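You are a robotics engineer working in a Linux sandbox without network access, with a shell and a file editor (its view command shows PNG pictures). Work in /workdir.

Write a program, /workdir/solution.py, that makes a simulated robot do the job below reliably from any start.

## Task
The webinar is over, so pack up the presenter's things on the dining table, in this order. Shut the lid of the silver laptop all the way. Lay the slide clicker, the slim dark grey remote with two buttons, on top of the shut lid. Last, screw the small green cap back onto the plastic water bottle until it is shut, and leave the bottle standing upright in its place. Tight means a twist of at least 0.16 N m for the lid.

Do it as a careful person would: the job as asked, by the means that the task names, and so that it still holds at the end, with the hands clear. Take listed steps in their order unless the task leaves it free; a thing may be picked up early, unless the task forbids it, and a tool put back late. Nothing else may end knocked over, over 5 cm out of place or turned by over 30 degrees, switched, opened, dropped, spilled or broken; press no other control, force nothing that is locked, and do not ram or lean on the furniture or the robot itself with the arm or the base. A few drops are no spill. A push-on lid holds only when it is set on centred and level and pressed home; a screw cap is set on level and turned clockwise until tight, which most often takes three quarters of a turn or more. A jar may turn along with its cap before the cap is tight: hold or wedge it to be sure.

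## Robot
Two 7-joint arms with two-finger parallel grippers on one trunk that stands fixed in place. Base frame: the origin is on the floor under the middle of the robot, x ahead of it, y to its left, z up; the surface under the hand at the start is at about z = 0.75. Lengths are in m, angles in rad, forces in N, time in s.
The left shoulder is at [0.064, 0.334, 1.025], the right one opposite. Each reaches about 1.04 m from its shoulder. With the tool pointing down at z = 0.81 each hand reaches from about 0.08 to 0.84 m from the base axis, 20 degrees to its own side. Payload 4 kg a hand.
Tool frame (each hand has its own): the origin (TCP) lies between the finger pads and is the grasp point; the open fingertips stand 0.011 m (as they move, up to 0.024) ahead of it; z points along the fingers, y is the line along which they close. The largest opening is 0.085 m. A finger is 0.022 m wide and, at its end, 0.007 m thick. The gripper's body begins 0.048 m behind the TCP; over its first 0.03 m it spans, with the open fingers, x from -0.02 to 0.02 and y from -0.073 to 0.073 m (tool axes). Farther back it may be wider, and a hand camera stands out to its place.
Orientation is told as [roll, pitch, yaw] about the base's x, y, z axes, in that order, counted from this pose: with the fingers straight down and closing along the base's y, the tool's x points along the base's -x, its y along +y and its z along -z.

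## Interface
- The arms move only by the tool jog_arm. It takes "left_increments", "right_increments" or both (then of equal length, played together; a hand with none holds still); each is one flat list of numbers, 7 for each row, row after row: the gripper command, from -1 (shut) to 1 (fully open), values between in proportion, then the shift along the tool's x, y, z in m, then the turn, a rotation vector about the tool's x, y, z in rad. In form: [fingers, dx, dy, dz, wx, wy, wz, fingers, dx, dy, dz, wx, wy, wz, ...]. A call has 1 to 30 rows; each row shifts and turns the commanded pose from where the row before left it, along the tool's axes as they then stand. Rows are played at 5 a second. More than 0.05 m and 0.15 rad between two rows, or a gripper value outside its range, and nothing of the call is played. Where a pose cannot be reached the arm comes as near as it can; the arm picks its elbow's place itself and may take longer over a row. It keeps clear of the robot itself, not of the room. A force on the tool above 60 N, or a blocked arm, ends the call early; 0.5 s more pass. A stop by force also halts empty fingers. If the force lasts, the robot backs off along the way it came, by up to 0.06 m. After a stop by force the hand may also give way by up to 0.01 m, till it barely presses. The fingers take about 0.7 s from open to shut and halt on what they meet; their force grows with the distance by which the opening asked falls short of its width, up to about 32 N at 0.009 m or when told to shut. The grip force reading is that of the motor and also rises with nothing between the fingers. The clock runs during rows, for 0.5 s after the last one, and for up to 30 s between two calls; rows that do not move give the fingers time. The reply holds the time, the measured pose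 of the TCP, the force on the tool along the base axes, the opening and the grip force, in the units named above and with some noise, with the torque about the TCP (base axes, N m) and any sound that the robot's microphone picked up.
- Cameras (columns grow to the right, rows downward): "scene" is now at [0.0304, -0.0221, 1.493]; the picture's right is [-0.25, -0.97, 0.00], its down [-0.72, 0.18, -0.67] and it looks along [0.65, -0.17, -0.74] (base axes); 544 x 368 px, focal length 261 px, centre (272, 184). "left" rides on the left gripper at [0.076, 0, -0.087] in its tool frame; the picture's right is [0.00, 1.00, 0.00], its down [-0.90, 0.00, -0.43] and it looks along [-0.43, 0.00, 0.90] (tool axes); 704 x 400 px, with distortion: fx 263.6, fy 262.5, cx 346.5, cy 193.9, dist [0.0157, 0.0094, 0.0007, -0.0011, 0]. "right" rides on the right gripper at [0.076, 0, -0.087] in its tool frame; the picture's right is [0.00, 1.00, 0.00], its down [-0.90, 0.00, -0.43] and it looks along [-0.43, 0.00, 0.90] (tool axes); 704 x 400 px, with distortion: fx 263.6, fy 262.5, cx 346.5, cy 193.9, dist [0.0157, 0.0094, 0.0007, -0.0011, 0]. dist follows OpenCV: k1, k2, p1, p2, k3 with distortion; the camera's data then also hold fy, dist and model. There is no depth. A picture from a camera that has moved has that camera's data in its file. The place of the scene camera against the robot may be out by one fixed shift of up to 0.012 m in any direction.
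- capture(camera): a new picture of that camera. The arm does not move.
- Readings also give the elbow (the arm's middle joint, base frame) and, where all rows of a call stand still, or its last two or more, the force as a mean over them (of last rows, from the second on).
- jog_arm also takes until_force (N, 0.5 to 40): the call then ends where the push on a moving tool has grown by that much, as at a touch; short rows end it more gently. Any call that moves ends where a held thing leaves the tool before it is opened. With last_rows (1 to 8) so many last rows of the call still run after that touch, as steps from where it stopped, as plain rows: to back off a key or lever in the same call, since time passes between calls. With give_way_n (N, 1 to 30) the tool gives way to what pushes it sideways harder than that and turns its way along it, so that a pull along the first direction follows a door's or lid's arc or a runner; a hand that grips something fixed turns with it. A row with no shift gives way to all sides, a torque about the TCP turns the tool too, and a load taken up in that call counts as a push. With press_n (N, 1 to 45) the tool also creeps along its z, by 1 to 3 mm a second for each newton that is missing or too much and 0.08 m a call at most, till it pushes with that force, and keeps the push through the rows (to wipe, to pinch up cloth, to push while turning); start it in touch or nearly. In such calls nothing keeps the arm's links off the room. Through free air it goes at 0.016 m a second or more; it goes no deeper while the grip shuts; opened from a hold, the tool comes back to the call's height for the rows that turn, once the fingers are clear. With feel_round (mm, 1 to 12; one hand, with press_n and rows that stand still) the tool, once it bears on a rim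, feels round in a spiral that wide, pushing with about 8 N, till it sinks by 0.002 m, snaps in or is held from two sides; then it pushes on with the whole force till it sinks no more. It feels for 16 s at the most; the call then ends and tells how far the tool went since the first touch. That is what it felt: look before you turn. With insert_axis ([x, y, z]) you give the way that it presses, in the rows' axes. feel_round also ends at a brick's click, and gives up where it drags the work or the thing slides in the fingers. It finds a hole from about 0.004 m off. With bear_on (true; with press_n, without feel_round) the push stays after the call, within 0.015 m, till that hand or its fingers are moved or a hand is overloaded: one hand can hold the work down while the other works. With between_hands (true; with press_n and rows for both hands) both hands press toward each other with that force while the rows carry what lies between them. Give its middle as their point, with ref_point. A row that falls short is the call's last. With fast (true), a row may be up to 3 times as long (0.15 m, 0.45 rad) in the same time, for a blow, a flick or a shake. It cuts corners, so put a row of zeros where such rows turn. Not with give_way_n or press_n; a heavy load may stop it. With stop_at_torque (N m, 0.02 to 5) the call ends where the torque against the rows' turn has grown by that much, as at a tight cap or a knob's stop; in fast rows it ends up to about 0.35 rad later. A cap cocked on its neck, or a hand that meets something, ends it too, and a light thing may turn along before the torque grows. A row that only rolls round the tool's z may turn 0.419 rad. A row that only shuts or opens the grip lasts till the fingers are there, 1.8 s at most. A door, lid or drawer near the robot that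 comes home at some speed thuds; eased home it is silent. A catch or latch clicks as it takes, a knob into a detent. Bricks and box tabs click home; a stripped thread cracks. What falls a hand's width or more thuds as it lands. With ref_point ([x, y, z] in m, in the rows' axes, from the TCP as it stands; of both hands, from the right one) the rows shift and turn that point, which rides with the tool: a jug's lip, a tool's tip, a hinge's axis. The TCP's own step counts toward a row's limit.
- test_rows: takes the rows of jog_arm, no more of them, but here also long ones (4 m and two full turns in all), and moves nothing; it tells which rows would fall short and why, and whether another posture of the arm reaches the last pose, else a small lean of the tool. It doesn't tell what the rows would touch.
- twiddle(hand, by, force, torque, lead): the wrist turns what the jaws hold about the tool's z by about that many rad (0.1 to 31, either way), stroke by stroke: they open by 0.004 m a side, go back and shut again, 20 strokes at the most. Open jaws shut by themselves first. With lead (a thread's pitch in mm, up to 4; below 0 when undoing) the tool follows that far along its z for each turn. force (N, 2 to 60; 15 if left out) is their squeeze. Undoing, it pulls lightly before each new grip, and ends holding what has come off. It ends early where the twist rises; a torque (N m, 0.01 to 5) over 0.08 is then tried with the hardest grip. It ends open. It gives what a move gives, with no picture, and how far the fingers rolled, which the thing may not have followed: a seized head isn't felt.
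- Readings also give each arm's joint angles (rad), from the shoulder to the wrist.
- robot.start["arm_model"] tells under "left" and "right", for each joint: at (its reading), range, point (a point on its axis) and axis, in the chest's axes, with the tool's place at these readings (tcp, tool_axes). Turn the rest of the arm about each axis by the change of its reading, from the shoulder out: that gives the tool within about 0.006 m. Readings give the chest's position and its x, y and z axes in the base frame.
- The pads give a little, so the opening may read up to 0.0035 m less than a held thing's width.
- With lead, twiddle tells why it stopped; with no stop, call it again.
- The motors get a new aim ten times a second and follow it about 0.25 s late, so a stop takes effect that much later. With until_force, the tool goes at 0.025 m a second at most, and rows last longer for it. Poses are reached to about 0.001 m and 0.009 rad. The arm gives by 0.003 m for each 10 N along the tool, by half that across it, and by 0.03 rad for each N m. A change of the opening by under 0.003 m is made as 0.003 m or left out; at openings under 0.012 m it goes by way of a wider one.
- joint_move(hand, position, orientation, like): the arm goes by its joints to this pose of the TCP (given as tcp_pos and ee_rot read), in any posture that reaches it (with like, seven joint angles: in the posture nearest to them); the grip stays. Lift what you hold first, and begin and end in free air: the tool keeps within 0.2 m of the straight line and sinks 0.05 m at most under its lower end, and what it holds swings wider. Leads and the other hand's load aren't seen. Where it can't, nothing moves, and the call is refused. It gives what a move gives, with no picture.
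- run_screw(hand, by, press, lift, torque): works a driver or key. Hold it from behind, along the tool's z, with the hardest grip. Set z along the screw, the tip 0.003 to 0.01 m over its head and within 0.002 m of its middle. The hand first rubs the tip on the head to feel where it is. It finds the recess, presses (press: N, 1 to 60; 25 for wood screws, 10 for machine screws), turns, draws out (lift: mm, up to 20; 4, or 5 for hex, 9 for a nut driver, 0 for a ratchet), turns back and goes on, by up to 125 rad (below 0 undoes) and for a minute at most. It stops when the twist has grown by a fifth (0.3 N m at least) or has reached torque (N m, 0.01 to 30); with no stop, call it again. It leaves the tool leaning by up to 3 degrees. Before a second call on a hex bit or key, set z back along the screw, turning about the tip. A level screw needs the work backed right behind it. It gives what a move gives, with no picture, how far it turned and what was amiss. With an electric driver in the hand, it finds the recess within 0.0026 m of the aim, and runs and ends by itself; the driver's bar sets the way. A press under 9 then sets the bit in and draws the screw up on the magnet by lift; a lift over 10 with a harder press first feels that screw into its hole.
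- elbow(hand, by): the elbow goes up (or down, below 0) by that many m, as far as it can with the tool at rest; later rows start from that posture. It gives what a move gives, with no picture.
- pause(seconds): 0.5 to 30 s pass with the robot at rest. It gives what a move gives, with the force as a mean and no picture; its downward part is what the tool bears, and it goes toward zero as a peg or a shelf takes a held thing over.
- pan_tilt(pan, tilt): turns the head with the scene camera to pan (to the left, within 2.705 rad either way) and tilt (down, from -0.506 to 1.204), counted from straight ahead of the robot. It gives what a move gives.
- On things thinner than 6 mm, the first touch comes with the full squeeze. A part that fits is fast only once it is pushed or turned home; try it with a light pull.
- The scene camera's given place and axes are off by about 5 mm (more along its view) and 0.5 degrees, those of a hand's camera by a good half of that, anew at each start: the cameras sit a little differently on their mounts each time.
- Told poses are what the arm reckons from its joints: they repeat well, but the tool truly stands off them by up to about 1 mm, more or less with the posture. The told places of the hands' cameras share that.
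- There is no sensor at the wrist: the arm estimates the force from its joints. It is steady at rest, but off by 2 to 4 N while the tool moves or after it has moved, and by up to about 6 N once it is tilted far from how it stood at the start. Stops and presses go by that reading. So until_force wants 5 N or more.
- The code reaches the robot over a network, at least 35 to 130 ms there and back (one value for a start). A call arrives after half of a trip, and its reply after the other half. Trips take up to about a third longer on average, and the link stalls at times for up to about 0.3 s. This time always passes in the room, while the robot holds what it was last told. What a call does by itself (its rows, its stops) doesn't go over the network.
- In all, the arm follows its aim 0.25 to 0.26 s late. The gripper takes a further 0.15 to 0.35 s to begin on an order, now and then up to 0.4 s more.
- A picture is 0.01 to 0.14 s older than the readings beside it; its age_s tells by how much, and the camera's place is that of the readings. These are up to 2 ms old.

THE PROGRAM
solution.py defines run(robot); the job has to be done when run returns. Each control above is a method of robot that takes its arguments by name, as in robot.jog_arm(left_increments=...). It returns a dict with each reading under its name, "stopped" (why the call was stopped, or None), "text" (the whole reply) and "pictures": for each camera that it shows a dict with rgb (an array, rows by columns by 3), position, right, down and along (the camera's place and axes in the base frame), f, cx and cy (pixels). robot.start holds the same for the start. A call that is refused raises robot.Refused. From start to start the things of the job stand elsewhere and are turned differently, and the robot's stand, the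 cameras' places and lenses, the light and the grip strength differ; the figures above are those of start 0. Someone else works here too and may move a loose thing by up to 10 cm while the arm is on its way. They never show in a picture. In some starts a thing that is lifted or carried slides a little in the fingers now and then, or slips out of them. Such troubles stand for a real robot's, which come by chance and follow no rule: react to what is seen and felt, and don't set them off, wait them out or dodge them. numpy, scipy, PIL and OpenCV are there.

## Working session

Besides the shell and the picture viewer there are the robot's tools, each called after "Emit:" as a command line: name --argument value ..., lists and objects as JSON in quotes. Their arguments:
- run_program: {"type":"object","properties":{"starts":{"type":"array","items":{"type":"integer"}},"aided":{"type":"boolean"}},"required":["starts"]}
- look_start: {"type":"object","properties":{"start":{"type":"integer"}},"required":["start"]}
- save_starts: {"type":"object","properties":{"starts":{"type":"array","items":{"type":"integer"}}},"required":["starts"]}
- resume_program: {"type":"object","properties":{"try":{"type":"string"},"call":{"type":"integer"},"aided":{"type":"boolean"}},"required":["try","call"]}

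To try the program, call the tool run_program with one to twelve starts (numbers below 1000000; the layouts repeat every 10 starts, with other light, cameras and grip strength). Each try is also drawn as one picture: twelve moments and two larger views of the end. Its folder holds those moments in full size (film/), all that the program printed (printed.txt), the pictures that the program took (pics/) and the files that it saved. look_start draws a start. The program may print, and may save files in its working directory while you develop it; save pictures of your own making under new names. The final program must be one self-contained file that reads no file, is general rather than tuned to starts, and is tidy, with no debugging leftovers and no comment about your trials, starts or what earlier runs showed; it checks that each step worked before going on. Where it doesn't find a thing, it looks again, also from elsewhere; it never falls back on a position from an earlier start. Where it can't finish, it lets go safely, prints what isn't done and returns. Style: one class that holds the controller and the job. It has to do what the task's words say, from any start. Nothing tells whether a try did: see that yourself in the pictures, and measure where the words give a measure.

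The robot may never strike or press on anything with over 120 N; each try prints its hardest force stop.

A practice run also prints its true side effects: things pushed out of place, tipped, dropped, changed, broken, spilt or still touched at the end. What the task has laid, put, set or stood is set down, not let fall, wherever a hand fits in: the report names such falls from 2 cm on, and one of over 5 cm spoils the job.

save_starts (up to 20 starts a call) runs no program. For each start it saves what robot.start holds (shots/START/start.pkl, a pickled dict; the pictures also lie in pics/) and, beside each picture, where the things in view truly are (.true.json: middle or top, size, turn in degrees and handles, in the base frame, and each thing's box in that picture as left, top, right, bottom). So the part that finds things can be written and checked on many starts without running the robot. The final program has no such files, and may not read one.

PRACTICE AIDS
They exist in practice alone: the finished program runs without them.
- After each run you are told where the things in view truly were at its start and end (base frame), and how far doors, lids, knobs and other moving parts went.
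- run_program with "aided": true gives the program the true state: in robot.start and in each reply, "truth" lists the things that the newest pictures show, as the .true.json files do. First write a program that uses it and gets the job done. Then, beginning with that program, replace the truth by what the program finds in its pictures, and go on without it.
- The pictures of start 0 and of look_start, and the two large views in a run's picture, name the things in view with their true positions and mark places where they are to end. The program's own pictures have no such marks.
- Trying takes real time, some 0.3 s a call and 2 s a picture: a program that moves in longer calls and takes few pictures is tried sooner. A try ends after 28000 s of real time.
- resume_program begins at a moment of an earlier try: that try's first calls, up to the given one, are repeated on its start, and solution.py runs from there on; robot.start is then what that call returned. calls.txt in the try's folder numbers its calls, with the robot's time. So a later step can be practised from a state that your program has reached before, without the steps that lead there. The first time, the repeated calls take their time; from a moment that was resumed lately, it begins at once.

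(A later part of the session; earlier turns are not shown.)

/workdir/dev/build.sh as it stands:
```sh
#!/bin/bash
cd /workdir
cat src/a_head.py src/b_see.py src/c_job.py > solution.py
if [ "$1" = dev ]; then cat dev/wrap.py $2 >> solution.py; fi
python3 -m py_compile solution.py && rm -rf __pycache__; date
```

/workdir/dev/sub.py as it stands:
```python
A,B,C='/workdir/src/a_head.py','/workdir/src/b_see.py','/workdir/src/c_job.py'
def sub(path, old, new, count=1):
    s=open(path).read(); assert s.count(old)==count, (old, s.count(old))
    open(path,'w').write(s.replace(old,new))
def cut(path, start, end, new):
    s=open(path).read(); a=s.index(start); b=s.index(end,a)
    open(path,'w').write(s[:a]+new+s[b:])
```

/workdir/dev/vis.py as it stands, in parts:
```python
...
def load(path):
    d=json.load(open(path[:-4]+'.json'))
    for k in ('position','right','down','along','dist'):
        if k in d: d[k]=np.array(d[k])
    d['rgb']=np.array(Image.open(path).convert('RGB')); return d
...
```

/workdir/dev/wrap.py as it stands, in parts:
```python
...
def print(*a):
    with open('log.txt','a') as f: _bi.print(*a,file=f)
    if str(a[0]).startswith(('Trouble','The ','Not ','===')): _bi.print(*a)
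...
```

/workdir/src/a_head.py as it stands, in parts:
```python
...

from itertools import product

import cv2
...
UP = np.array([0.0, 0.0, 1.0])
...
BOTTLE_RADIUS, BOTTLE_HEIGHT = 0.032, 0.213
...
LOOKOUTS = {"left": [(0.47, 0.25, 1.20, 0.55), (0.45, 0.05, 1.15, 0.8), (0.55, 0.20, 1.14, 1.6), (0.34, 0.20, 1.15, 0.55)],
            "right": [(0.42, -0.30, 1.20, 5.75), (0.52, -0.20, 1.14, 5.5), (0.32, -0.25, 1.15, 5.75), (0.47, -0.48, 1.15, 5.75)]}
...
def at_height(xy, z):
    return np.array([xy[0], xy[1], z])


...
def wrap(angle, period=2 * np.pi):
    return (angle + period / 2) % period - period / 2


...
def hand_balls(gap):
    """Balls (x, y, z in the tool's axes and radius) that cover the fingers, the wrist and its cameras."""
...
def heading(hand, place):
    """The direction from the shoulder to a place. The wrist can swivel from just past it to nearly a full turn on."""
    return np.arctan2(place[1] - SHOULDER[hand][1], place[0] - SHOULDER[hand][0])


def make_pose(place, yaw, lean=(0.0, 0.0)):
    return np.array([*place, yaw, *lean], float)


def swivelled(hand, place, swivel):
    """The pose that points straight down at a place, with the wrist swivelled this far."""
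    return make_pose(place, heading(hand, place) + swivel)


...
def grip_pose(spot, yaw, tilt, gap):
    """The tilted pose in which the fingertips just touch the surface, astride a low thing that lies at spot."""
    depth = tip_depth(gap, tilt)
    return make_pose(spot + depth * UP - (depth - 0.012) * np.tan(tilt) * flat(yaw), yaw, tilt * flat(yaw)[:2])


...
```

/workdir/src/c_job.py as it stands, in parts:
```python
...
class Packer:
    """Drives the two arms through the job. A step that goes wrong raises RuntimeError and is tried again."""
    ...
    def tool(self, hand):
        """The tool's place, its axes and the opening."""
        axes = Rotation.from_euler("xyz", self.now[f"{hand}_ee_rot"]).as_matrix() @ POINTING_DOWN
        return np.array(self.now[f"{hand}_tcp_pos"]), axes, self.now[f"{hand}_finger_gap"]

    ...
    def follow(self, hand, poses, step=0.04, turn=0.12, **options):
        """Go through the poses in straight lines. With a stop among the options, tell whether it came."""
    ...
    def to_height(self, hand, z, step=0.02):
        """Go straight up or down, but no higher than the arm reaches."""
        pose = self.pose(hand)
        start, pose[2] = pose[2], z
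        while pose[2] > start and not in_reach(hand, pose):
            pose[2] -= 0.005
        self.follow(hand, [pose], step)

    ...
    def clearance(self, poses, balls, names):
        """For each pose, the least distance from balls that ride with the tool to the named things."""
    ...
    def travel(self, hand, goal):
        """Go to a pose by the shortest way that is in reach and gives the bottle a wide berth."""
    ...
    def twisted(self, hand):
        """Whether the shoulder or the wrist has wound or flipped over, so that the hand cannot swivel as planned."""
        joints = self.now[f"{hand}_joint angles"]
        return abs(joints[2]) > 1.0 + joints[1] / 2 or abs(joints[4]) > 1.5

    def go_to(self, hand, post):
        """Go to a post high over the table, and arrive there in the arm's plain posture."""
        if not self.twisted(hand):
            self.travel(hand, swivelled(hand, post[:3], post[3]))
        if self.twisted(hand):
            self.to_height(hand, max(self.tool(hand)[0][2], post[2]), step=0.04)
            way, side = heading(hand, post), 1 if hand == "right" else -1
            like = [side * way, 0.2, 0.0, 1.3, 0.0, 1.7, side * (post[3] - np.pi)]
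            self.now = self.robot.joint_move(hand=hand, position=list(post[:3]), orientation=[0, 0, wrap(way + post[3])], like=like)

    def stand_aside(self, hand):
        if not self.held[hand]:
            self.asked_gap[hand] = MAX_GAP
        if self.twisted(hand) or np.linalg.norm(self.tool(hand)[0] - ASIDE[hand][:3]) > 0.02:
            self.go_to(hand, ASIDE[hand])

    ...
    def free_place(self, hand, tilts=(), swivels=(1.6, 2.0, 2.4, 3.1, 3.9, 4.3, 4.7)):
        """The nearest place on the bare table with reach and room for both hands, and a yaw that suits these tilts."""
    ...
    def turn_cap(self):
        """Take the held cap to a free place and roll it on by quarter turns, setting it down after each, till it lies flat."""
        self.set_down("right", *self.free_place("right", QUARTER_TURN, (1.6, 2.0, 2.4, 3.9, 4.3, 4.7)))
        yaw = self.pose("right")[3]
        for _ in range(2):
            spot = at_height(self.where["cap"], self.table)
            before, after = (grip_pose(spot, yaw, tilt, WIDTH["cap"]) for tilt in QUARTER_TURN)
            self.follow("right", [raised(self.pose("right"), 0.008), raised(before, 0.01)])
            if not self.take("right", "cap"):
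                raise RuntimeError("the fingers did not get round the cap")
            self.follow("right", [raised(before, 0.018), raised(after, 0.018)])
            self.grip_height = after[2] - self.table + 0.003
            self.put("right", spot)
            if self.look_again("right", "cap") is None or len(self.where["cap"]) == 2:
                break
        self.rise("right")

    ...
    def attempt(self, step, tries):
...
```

Emit:
run_program --starts '[9]' --aided true

```text
start 9: the program crashed; ended at 60 s after 12 calls; force stops 0; side effects: none; picture: runs/046_start9/film.png
truly, at the start (base frame, m): laptop lid middle [0.695, 0.021, 0.872], turned to 101.5 degrees (shut 0.0, open 105.0); slide clicker middle [0.464, -0.257, 0.759], turned -60.0 degrees; laptop middle [0.767, 0.149, 0.759], turned 151.0 degrees; water bottle middle [0.468, -0.389, 0.856], turned 163.0 degrees; right mouse button middle [0.419, 0.176, 0.771], slid to -0.0 (shut 0.0, open 0.001); left mouse button middle [0.445, 0.159, 0.771], slid to -0.0 (shut 0.0, open 0.001); computer mouse middle [0.446, 0.189, 0.768], turned 146.0 degrees; mouse pad middle [0.474, 0.202, 0.762], turned 0.0 degrees; clicker back button middle [0.467, -0.262, 0.768], slid to -0.0 (shut 0.0, open 0.002); clicker next button middle [0.479, -0.283, 0.768], slid to -0.0 (shut 0.0, open 0.002)
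truly, at the end (base frame, m): laptop lid middle [0.695, 0.021, 0.872], turned to 101.5 degrees (shut 0.0, open 105.0); slide clicker middle [0.464, -0.257, 0.759], turned -60.0 degrees; laptop middle [0.767, 0.149, 0.759], turned 151.0 degrees; water bottle middle [0.468, -0.389, 0.856], turned 163.0 degrees; right mouse button middle [0.419, 0.176, 0.771], slid to -0.0 (shut 0.0, open 0.001); computer mouse middle [0.446, 0.189, 0.768], turned 146.0 degrees; left mouse button middle [0.445, 0.159, 0.771], slid to -0.0 (shut 0.0, open 0.001); mouse pad middle [0.474, 0.202, 0.762], turned 0.0 degrees; power key middle [0.61, 0.133, 0.765], slid to -0.0 (shut 0.0, open 0.002); backslash key middle [0.628, 0.165, 0.765], slid to -0.0 (shut 0.0, open 0.002); delete key middle [0.623, 0.145, 0.765], slid to -0.0 (shut 0.0, open 0.002); enter key middle [0.643, 0.178, 0.765], slid to -0.0 (shut 0.0, open 0.002); right arrow key middle [0.656, 0.215, 0.765], slid to -0.0 (shut 0.0, open 0.002); right bracket key middle [0.644, 0.155, 0.765], slid to -0.0 (shut 0.0, open 0.002); louder key middle [0.628, 0.123, 0.765], slid to -0.0 (shut 0.0, open 0.002); right shift key middle [0.657, 0.192, 0.765], slid to -0.0 (shut 0.0, open 0.002)
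truly, parts that move: laptop lid turns from 0 (shut) to 105 (open) degrees: 101.5 at the start, 101.5 to 101.5 on the way, 101.5 at the end; right mouse button slides from 0 (shut) to 1 (open) mm: -0 at the start, -0 to -0 on the way, -0 at the end; left mouse button slides from 0 (shut) to 1 (open) mm: -0 at the start, -0 to -0 on the way, -0 at the end; clicker back button slides from 0 (shut) to 2 (open) mm: -0 at the start, -0 to -0 on the way, -0 at the end; clicker next button slides from 0 (shut) to 2 (open) mm: -0 at the start, -0 to -0 on the way, -0 at the end; power key slides from 0 (shut) to 2 (open) mm: -0 at the start, -0 to -0 on the way, -0 at the end; louder key slides from 0 (shut) to 2 (open) mm: -0 at the start, -0 to -0 on the way, -0 at the end; quieter key slides from 0 (shut) to 2 (open) mm: -0 at the start, -0 to -0 on the way, -0 at the end
=== travelled right (0.42, -0.3, 1.2, 5.75) [ 2.2  -0.44  1.49  1.25  0.46  1.89  2.13]
=== travelled left (0.42, 0.36, 1.15, 0.8) [ 0.24  0.11  0.39  1.42 -0.04  1.62  2.4 ]
=== travelled right (0.5, -0.25, 1.1, 2.6) [ 2.76 -0.4   2.34  1.32  0.28  1.55 -0.74]
=== travelled right (0.466, -0.384, 1.2, 2.55) [ 2.48 -0.29  2.41  1.1   0.19  1.82 -0.72]
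=== joint_move right from [0.4651, -0.3839, 1.1998] [2.475, -0.286, 2.414, 1.096, 0.194, 1.822, -0.716] to [-0.707, 0.164, 0.009, 1.281, 0.0, 1.691, 2.459]
===   ok direct 9.9 None
=== tilted [ 0.92  0.83 -0.26  2.15  1.78  1.03 -2.87]
=== upright [ 0.17  0.76 -0.78  1.54  0.58  1.09 -1.21]
=== high [ 0.28  0.6  -0.86  0.79  0.47  1.9  -1.01]
=== joint_move right from [0.4694, -0.0404, 1.17] [0.276, 0.595, -0.862, 0.792, 0.466, 1.895, -1.009] to [-0.73, 0.171, -0.019, 1.269, 0.003, 1.702, 2.461]
===   ok wrist direct 10.8 None
Traceback (most recent call last):
  File "solution.py", line 1279, in run
    try: _main(log)
         ~~~~~^^^^^
  File "solution.py", line 1309, in _main
    P.follow('left',[grip]); print('=== side',J('left'))
    ~~~~~~~~^^^^^^^^^^^^^^^
  File "solution.py", line 493, in follow
    raise RuntimeError(f"the {hand} hand did not get there ({self.now['stopped'] or 'out of reach'})")
RuntimeError: the left hand did not get there (out of reach)
```

```bash
cd /workdir; python3 - <<'EOF'
import sys; sys.path.insert(0,'dev')
from sub import *
cut(C,"    def go_to(","    def stand_aside(",'''    def untwist(self, hand, post):
        """Lift the hand well over the bottle and, if a way is found, swing the arm into its plain posture at a post."""
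        self.to_height(hand, max(self.tool(hand)[0][2], post[2]), step=0.04)
        way, side = heading(hand, post), 1 if hand == "right" else -1
        like = [side * way, 0.2, 0.0, 1.3, 0.0, 1.7, side * (post[3] - np.pi)]
        if self.tool(hand)[0][2] > self.table + BOTTLE_HEIGHT + 0.12:
            with suppress(self.robot.Refused):
                self.now = self.robot.joint_move(hand=hand, position=post[:3], orientation=(0, 0, wrap(way + post[3])), like=like)

    def go_to(self, hand, post):
        if self.twisted(hand) and not self.held[hand]:
            self.untwist(hand, post)
        self.travel(hand, swivelled(hand, post[:3], post[3]))

''')
sub(A,"from itertools import product\n","from contextlib import suppress\nfrom itertools import product\n")
sub(C,"(1.6, 2.0, 2.4, 3.9, 4.3, 4.7)))","(1.4, 1.7, 2.0, 4.3, 4.6, 4.9)))")
EOF
dev/build.sh final; cat > dev/t21.py <<'EOF'
import sys,pickle,json,glob; sys.path.insert(0,'/workdir')
import numpy as np, solution as S
np.set_printoptions(precision=3,suppress=True)
for n in range(10):
    st=pickle.load(open(f'/workdir/shots/{n}/start.pkl','rb')); T={}
    for m in (n,n+10):
      for f in glob.glob(f'/workdir/shots/{m}/pics/*.true.json'):
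        d=json.load(open(f)); d=d if isinstance(d,list) else [v for v in d.values() if isinstance(v,list)][0]
        for x in d: T.setdefault(x['name'],x)
    class R: start=st; Refused=KeyError
    P=S.Packer(R); L=T['laptop']; c=lambda k: np.array(T[k].get('centre'))[:2]
    P.where={'laptop':np.r_[c('laptop'),np.radians(L['yaw'])],'bottle':c('water bottle'),'clicker':np.r_[c('laptop'),1.0],'cap':c('laptop')+(-0.267,-0.299)}
    P.lid_shut=True; P.near_side=min(P.where['cap'][0],P.where['bottle'][0],0.47)+0.02; P.held['right']='cap'
    try:
        spot,yaw=P.free_place('right',S.QUARTER_TURN,(1.4,1.7,2.0,4.3,4.6,4.9))
        print(n,P.where['bottle'],spot,round(yaw-S.heading('right',spot),2),P.clearance([S.grip_pose(spot,yaw,t,0.085) for t in S.QUARTER_TURN],S.hand_balls(0.085),['bottle','laptop']))
    except RuntimeError as e: print(n,e)
EOF
python3 dev/t21.py
cat > dev/x_jm.py <<'EOF'
MAXCALLS=70
def _main(log):
    P=Packer(log)
    def J(h): return np.round(P.now[h+'_joint angles'],2)
    for h in ('right','left'): P.go_to(h,LOOKOUTS[h][0]); print('===',h,J(h))
    P.stand_aside('left')
    for h,pos,yaw,like in (('right',(0.47,-0.14,1.12),3.06,[0.33,0.68,-0.46,1.2,-2.8,-1.5,2.17]),('left',(0.42,0.36,1.15),3.2,[-0.98,0.66,-1.83,1.38,-2.46,-1.89,2.39])):
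        try: P.now=log.joint_move(hand=h,position=pos,orientation=(0,0,wrap(yaw)),like=like)
        except log.Refused as e: print('=== no entry',h,e)
        print('=== twisted',P.twisted(h)); P.attempt(lambda: P.stand_aside(h),2); print('===',h,J(h))
    for sw,spot in ((1.4,(0.47,-0.12)),(2.0,(0.47,-0.12)),(4.3,(0.47,-0.12)),(4.9,(0.47,-0.12))):
        spot=at_height(spot,0.80); yaw=heading('right',spot)+sw
        def go():
            P.travel('right',make_pose(spot+0.25*UP,yaw)); P.follow('right',[grip_pose(spot,yaw,0.68,0.03)]); a=J('right'); P.follow('right',[grip_pose(spot,yaw,-0.89,0.03)]); b=J('right')
            P.follow('right',[make_pose(spot+0.1*UP,yaw)]); print('===',sw,a,b,J('right'))
        P.attempt(go,1)
EOF
dev/build.sh dev dev/x_jm.py
```

```text
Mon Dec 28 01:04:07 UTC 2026
0 [ 0.626 -0.427] [ 0.42 -0.13  0.75] 4.9 [0.116 0.052]
1 [ 0.625 -0.282] [ 0.49 -0.16  0.75] 4.3 [0.107 0.052]
2 [ 0.504 -0.447] [ 0.47 -0.16  0.75] 4.9 [0.165 0.055]
3 [ 0.658 -0.116] [ 0.47 -0.19  0.75] 4.9 [0.104 0.091]
4 [ 0.668 -0.239] [ 0.47 -0.16  0.75] 4.9 [0.147 0.042]
5 [ 0.665 -0.183] [ 0.47 -0.19  0.75] 4.9 [0.115 0.073]
6 [ 0.621 -0.199] [ 0.47 -0.1   0.75] 4.3 [0.105 0.051]
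7 [ 0.494 -0.364] [ 0.47 -0.13  0.75] 4.9 [0.172 0.04 ]
8 [ 0.625 -0.315] [ 0.47 -0.19  0.75] 4.6 [0.131 0.044]
9 [ 0.468 -0.389] [ 0.488 -0.16   0.75 ] 4.9 [0.162 0.059]
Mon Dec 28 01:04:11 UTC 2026
```

Emit:
run_program --starts '[30]' --aided true

```text
start 30: the program ran to its end; ended at 80 s after 26 calls; force stops 0; side effects: none; picture: runs/047_start30/film.png
truly, at the start (base frame, m): laptop lid middle [0.595, -0.029, 0.872], turned to 101.5 degrees (shut 0.0, open 105.0); slide clicker middle [0.333, -0.296, 0.759], turned -71.0 degrees; laptop middle [0.667, 0.099, 0.759], turned 151.0 degrees; water bottle middle [0.626, -0.427, 0.856], turned -165.0 degrees; clicker back button middle [0.335, -0.302, 0.768], slid to -0.0 (shut 0.0, open 0.002); clicker next button middle [0.343, -0.324, 0.768], slid to -0.0 (shut 0.0, open 0.002); lid middle [0.4, -0.2, 0.756], turned 0.0 degrees; left mouse button middle [0.345, 0.109, 0.771], slid to -0.0 (shut 0.0, open 0.001); mouse wheel middle [0.332, 0.118, 0.772], turned to 0.0 degrees (shut 0.0, open 360.0); right mouse button middle [0.319, 0.126, 0.771], slid to -0.0 (shut 0.0, open 0.001); computer mouse middle [0.346, 0.139, 0.768], turned 146.0 degrees; mouse pad middle [0.374, 0.152, 0.762], turned 0.0 degrees
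truly, at the end (base frame, m): laptop lid middle [0.608, -0.008, 0.875], turned to 88.7 degrees (shut 0.0, open 105.0); slide clicker middle [0.333, -0.296, 0.759], turned -71.0 degrees; laptop middle [0.668, 0.098, 0.758], turned 151.0 degrees; water bottle middle [0.626, -0.427, 0.856], turned -165.0 degrees; lid middle [0.4, -0.2, 0.756], turned 0.0 degrees; f10 key middle [0.563, 0.054, 0.764], slid to -0.0 (shut 0.0, open 0.002); f9 key middle [0.58, 0.044, 0.764], slid to -0.0 (shut 0.0, open 0.002); quieter key middle [0.545, 0.063, 0.764], slid to -0.0 (shut 0.0, open 0.002); f8 key middle [0.597, 0.034, 0.764], slid to -0.0 (shut 0.0, open 0.002); louder key middle [0.528, 0.073, 0.764], slid to -0.0 (shut 0.0, open 0.002); home key middle [0.615, 0.024, 0.764], slid to -0.0 (shut 0.0, open 0.002); power key middle [0.511, 0.083, 0.764], slid to -0.0 (shut 0.0, open 0.002); save key middle [0.632, 0.015, 0.764], slid to -0.0 (shut 0.0, open 0.002); 0 key middle [0.577, 0.065, 0.764], slid to -0.0 (shut 0.0, open 0.002); minus key middle [0.561, 0.074, 0.764], slid to -0.0 (shut 0.0, open 0.002); 9 key middle [0.594, 0.055, 0.764], slid to -0.0 (shut 0.0, open 0.002)
truly, parts that move: laptop lid turns from 0 (shut) to 105 (open) degrees: 101.5 at the start, 88.7 to 101.5 on the way, 88.7 at the end; clicker back button slides from 0 (shut) to 2 (open) mm: -0 at the start, -0 to -0 on the way, -0 at the end; clicker next button slides from 0 (shut) to 2 (open) mm: -0 at the start, -0 to -0 on the way, -0 at the end; left mouse button slides from 0 (shut) to 1 (open) mm: -0 at the start, -0 to -0 on the way, -0 at the end; mouse wheel turns from 0 (shut) to 360 (open) degrees: 0 at the start, 0 to 0 on the way, 0 at the end; right mouse button slides from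 0 (shut) to 1 (open) mm: -0 at the start, -0 to -0 on the way, -0 at the end; f9 key slides from 0 (shut) to 2 (open) mm: -0 at the start, -0 to -0 on the way, -0 at the end; f10 key slides from 0 (shut) to 2 (open) mm: -0 at the start, -0 to -0 on the way, -0 at the end
=== joint_move right from [0.381, -0.257, 1.2006] [-0.859, 0.347, -1.593, 1.286, 0.361, 1.843, 2.508] to [-0.012, 0.134, -0.115, 1.218, 0.019, 1.789, 2.597]
=== right [-0.02  0.13 -0.11  1.23  0.01  1.78  2.59]
=== left [ 0.17  0.27 -0.04  1.04  0.01  1.83  2.59]
=== joint_move right from [0.42, -0.2997, 1.1995] [-0.017, 0.133, -0.113, 1.225, 0.01, 1.784, 2.592] to [0.035, 0.4, -0.651, 1.199, -2.902, -1.614, 2.424]
=== twisted True
=== joint_move right from [0.4696, -0.14, 1.1696] [0.082, 0.403, -0.623, 1.025, -2.904, -1.775, 2.442] to [-0.705, 0.169, 0.017, 1.274, -0.005, 1.698, 2.468]
=== right [-0.7   0.17  0.02  1.27 -0.    1.7   2.47]
=== no entry left it found no way there; nothing moved
=== twisted False
=== left [-0.    0.11  0.1   1.41 -0.02  1.62  2.36]
=== 1.4 [-0.22  0.83 -0.39  1.76 -0.53  0.84 -0.94] [ 1.2   1.04  0.49  1.43  0.35  1.25 -2.3 ] [ 0.59  0.51  0.18  1.68 -0.11  0.96 -1.64]
=== 2.0 [ 0.1   0.95 -0.08  1.35 -0.43  1.37 -0.63] [ 1.63  1.03  0.91  1.96  0.3   0.52 -1.94] [ 0.66  0.51  0.29  1.7  -0.18  0.96 -0.97]
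=== 4.3 [ 0.77  0.93 -0.06  1.36  0.52  1.39  0.58] [-0.71  1.14 -1.    1.91 -0.01  0.52  1.71] [ 0.17  0.56 -0.46  1.67  0.28  0.98  0.9 ]
=== 4.9 [ 0.73  0.8  -0.29  1.77  0.99  1.12  0.58] [-0.45  1.28 -1.01  1.37  0.17  1.24  1.9 ] [-0.01  0.64 -0.77  1.66  0.5   1.05  1.32]
```

View /workdir/runs/047_start30/film.png

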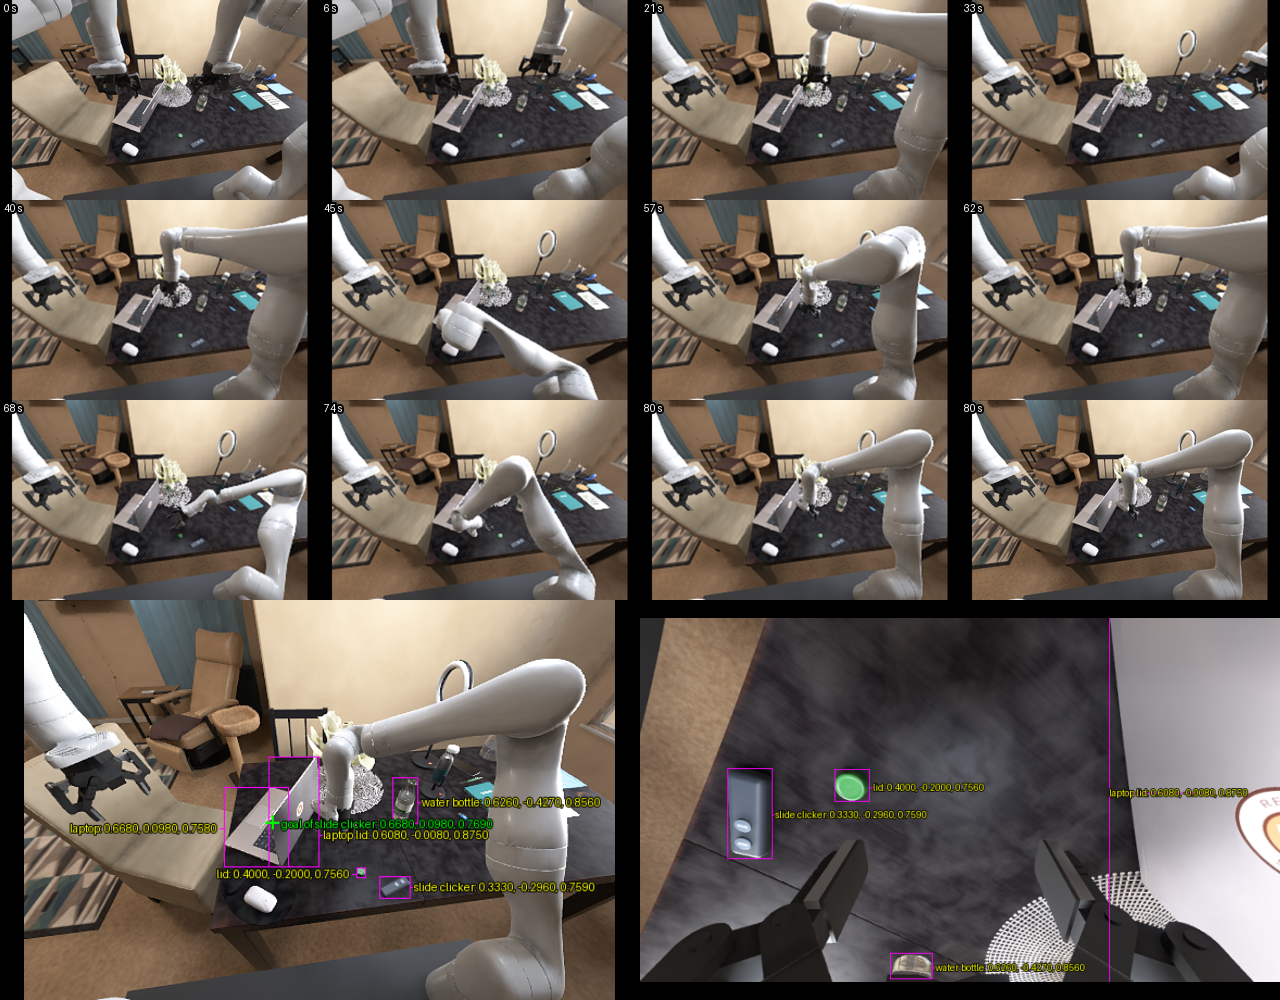

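```bash
cd /workdir; python3 - <<'EOF'
import pickle,glob,numpy as np
np.set_printoptions(precision=2,suppress=True,linewidth=200)
for d in sorted(glob.glob('runs/025*')+glob.glob('runs/036*')):
    sh=pickle.load(open(d+'/shots.pkl','rb'))
    hold=[c['read'] for c in sh if max(abs(np.array(c['read']['left_ee_rot'][:2])))>0.9]
    if hold: print(d[5:],np.array(hold[-1]['left_tcp_pos']),np.array(hold[-1]['left_joint angles']),np.array(sh[-1]['read']['left_joint angles']))
EOF
```

```text
025_start20 [ 0.63 -0.43  0.84] [ 0.57  1.64 -1.17  0.93  0.02 -0.55  1.21] [-0.99  0.66 -1.83  1.38 -2.48 -1.88  2.39]
025_start21 [ 0.62 -0.28  0.84] [ 0.45  1.33 -0.69  1.48  0.03 -0.9   0.66] [-0.43  0.13 -0.41  1.4   0.05  1.62 -0.05]
025_start22 [ 0.5  -0.45  0.84] [ 0.6   1.58 -1.1   1.2   0.02 -0.71  1.15] [-0.98  0.66 -1.83  1.38 -2.46 -1.89  2.39]
025_start23 [ 0.66 -0.12  0.84] [ 0.15  1.33 -0.76  1.79  0.07 -1.13  0.74] [-0.67  0.16 -0.71  1.39  0.11  1.62 -0.12]
025_start24 [ 0.67 -0.24  0.84] [ 0.37  1.34 -0.69  1.48  0.05 -0.91  0.67] [-0.48  0.14 -0.47  1.39  0.06  1.62 -0.07]
025_start25 [ 0.67 -0.18  0.84] [ 0.29  1.31 -0.68  1.63  0.04 -1.    0.65] [-0.58  0.15 -0.59  1.39  0.09  1.63 -0.09]
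025_start26 [ 0.62 -0.2   0.84] [ 0.35  1.28 -0.64  1.71  0.05 -1.09  0.62] [ 0.35  1.28 -0.64  1.71  0.05 -1.09  0.62]
025_start27 [ 0.49 -0.36  0.84] [ 0.49  1.48 -0.98  1.53  0.06 -0.95  0.99] [-0.29  0.12 -0.24  1.4   0.03  1.62 -0.03]
025_start28 [ 0.63 -0.32  0.84] [ 0.41  1.45 -0.88  1.37  0.04 -0.83  0.88] [-0.23  0.12 -0.17  1.4   0.02  1.62 -0.02]
025_start29 [ 0.47 -0.39  0.84] [ 0.62  1.38 -0.79  1.5   0.03 -0.93  0.78] [-0.55  0.15 -0.57  1.38  0.08  1.63 -0.08]
036_start26 [ 0.62 -0.2   0.84] [ 0.28  1.33 -0.75  1.71  0.07 -1.06  0.73] [-0.55  0.15 -0.55  1.39  0.08  1.62 -0.08]
036_start30 [ 0.63 -0.43  0.84] [ 0.58  1.59 -1.06  0.94  0.01 -0.53  1.09] [-1.01  0.61 -1.76  1.38 -2.52 -1.83  2.46]
036_start31 [ 0.63 -0.28  0.84] [ 0.27  1.56 -1.1   1.47  0.07 -0.87  1.13] [-0.98  0.66 -1.82  1.37 -2.47 -1.88  2.4 ]
036_start33 [ 0.66 -0.12  0.84] [ 0.15  1.32 -0.74  1.8   0.09 -1.12  0.71] [-0.61  0.15 -0.62  1.4   0.09  1.62 -0.09]
036_start35 [ 0.67 -0.18  0.84] [ 0.27  1.31 -0.69  1.63  0.07 -1.    0.65] [-0.63  0.15 -0.65  1.4   0.09  1.62 -0.09]
036_start37 [ 0.49 -0.37  0.84] [ 0.56  1.38 -0.79  1.53  0.07 -0.93  0.76] [-0.47  0.14 -0.47  1.39  0.07  1.62 -0.07]
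```

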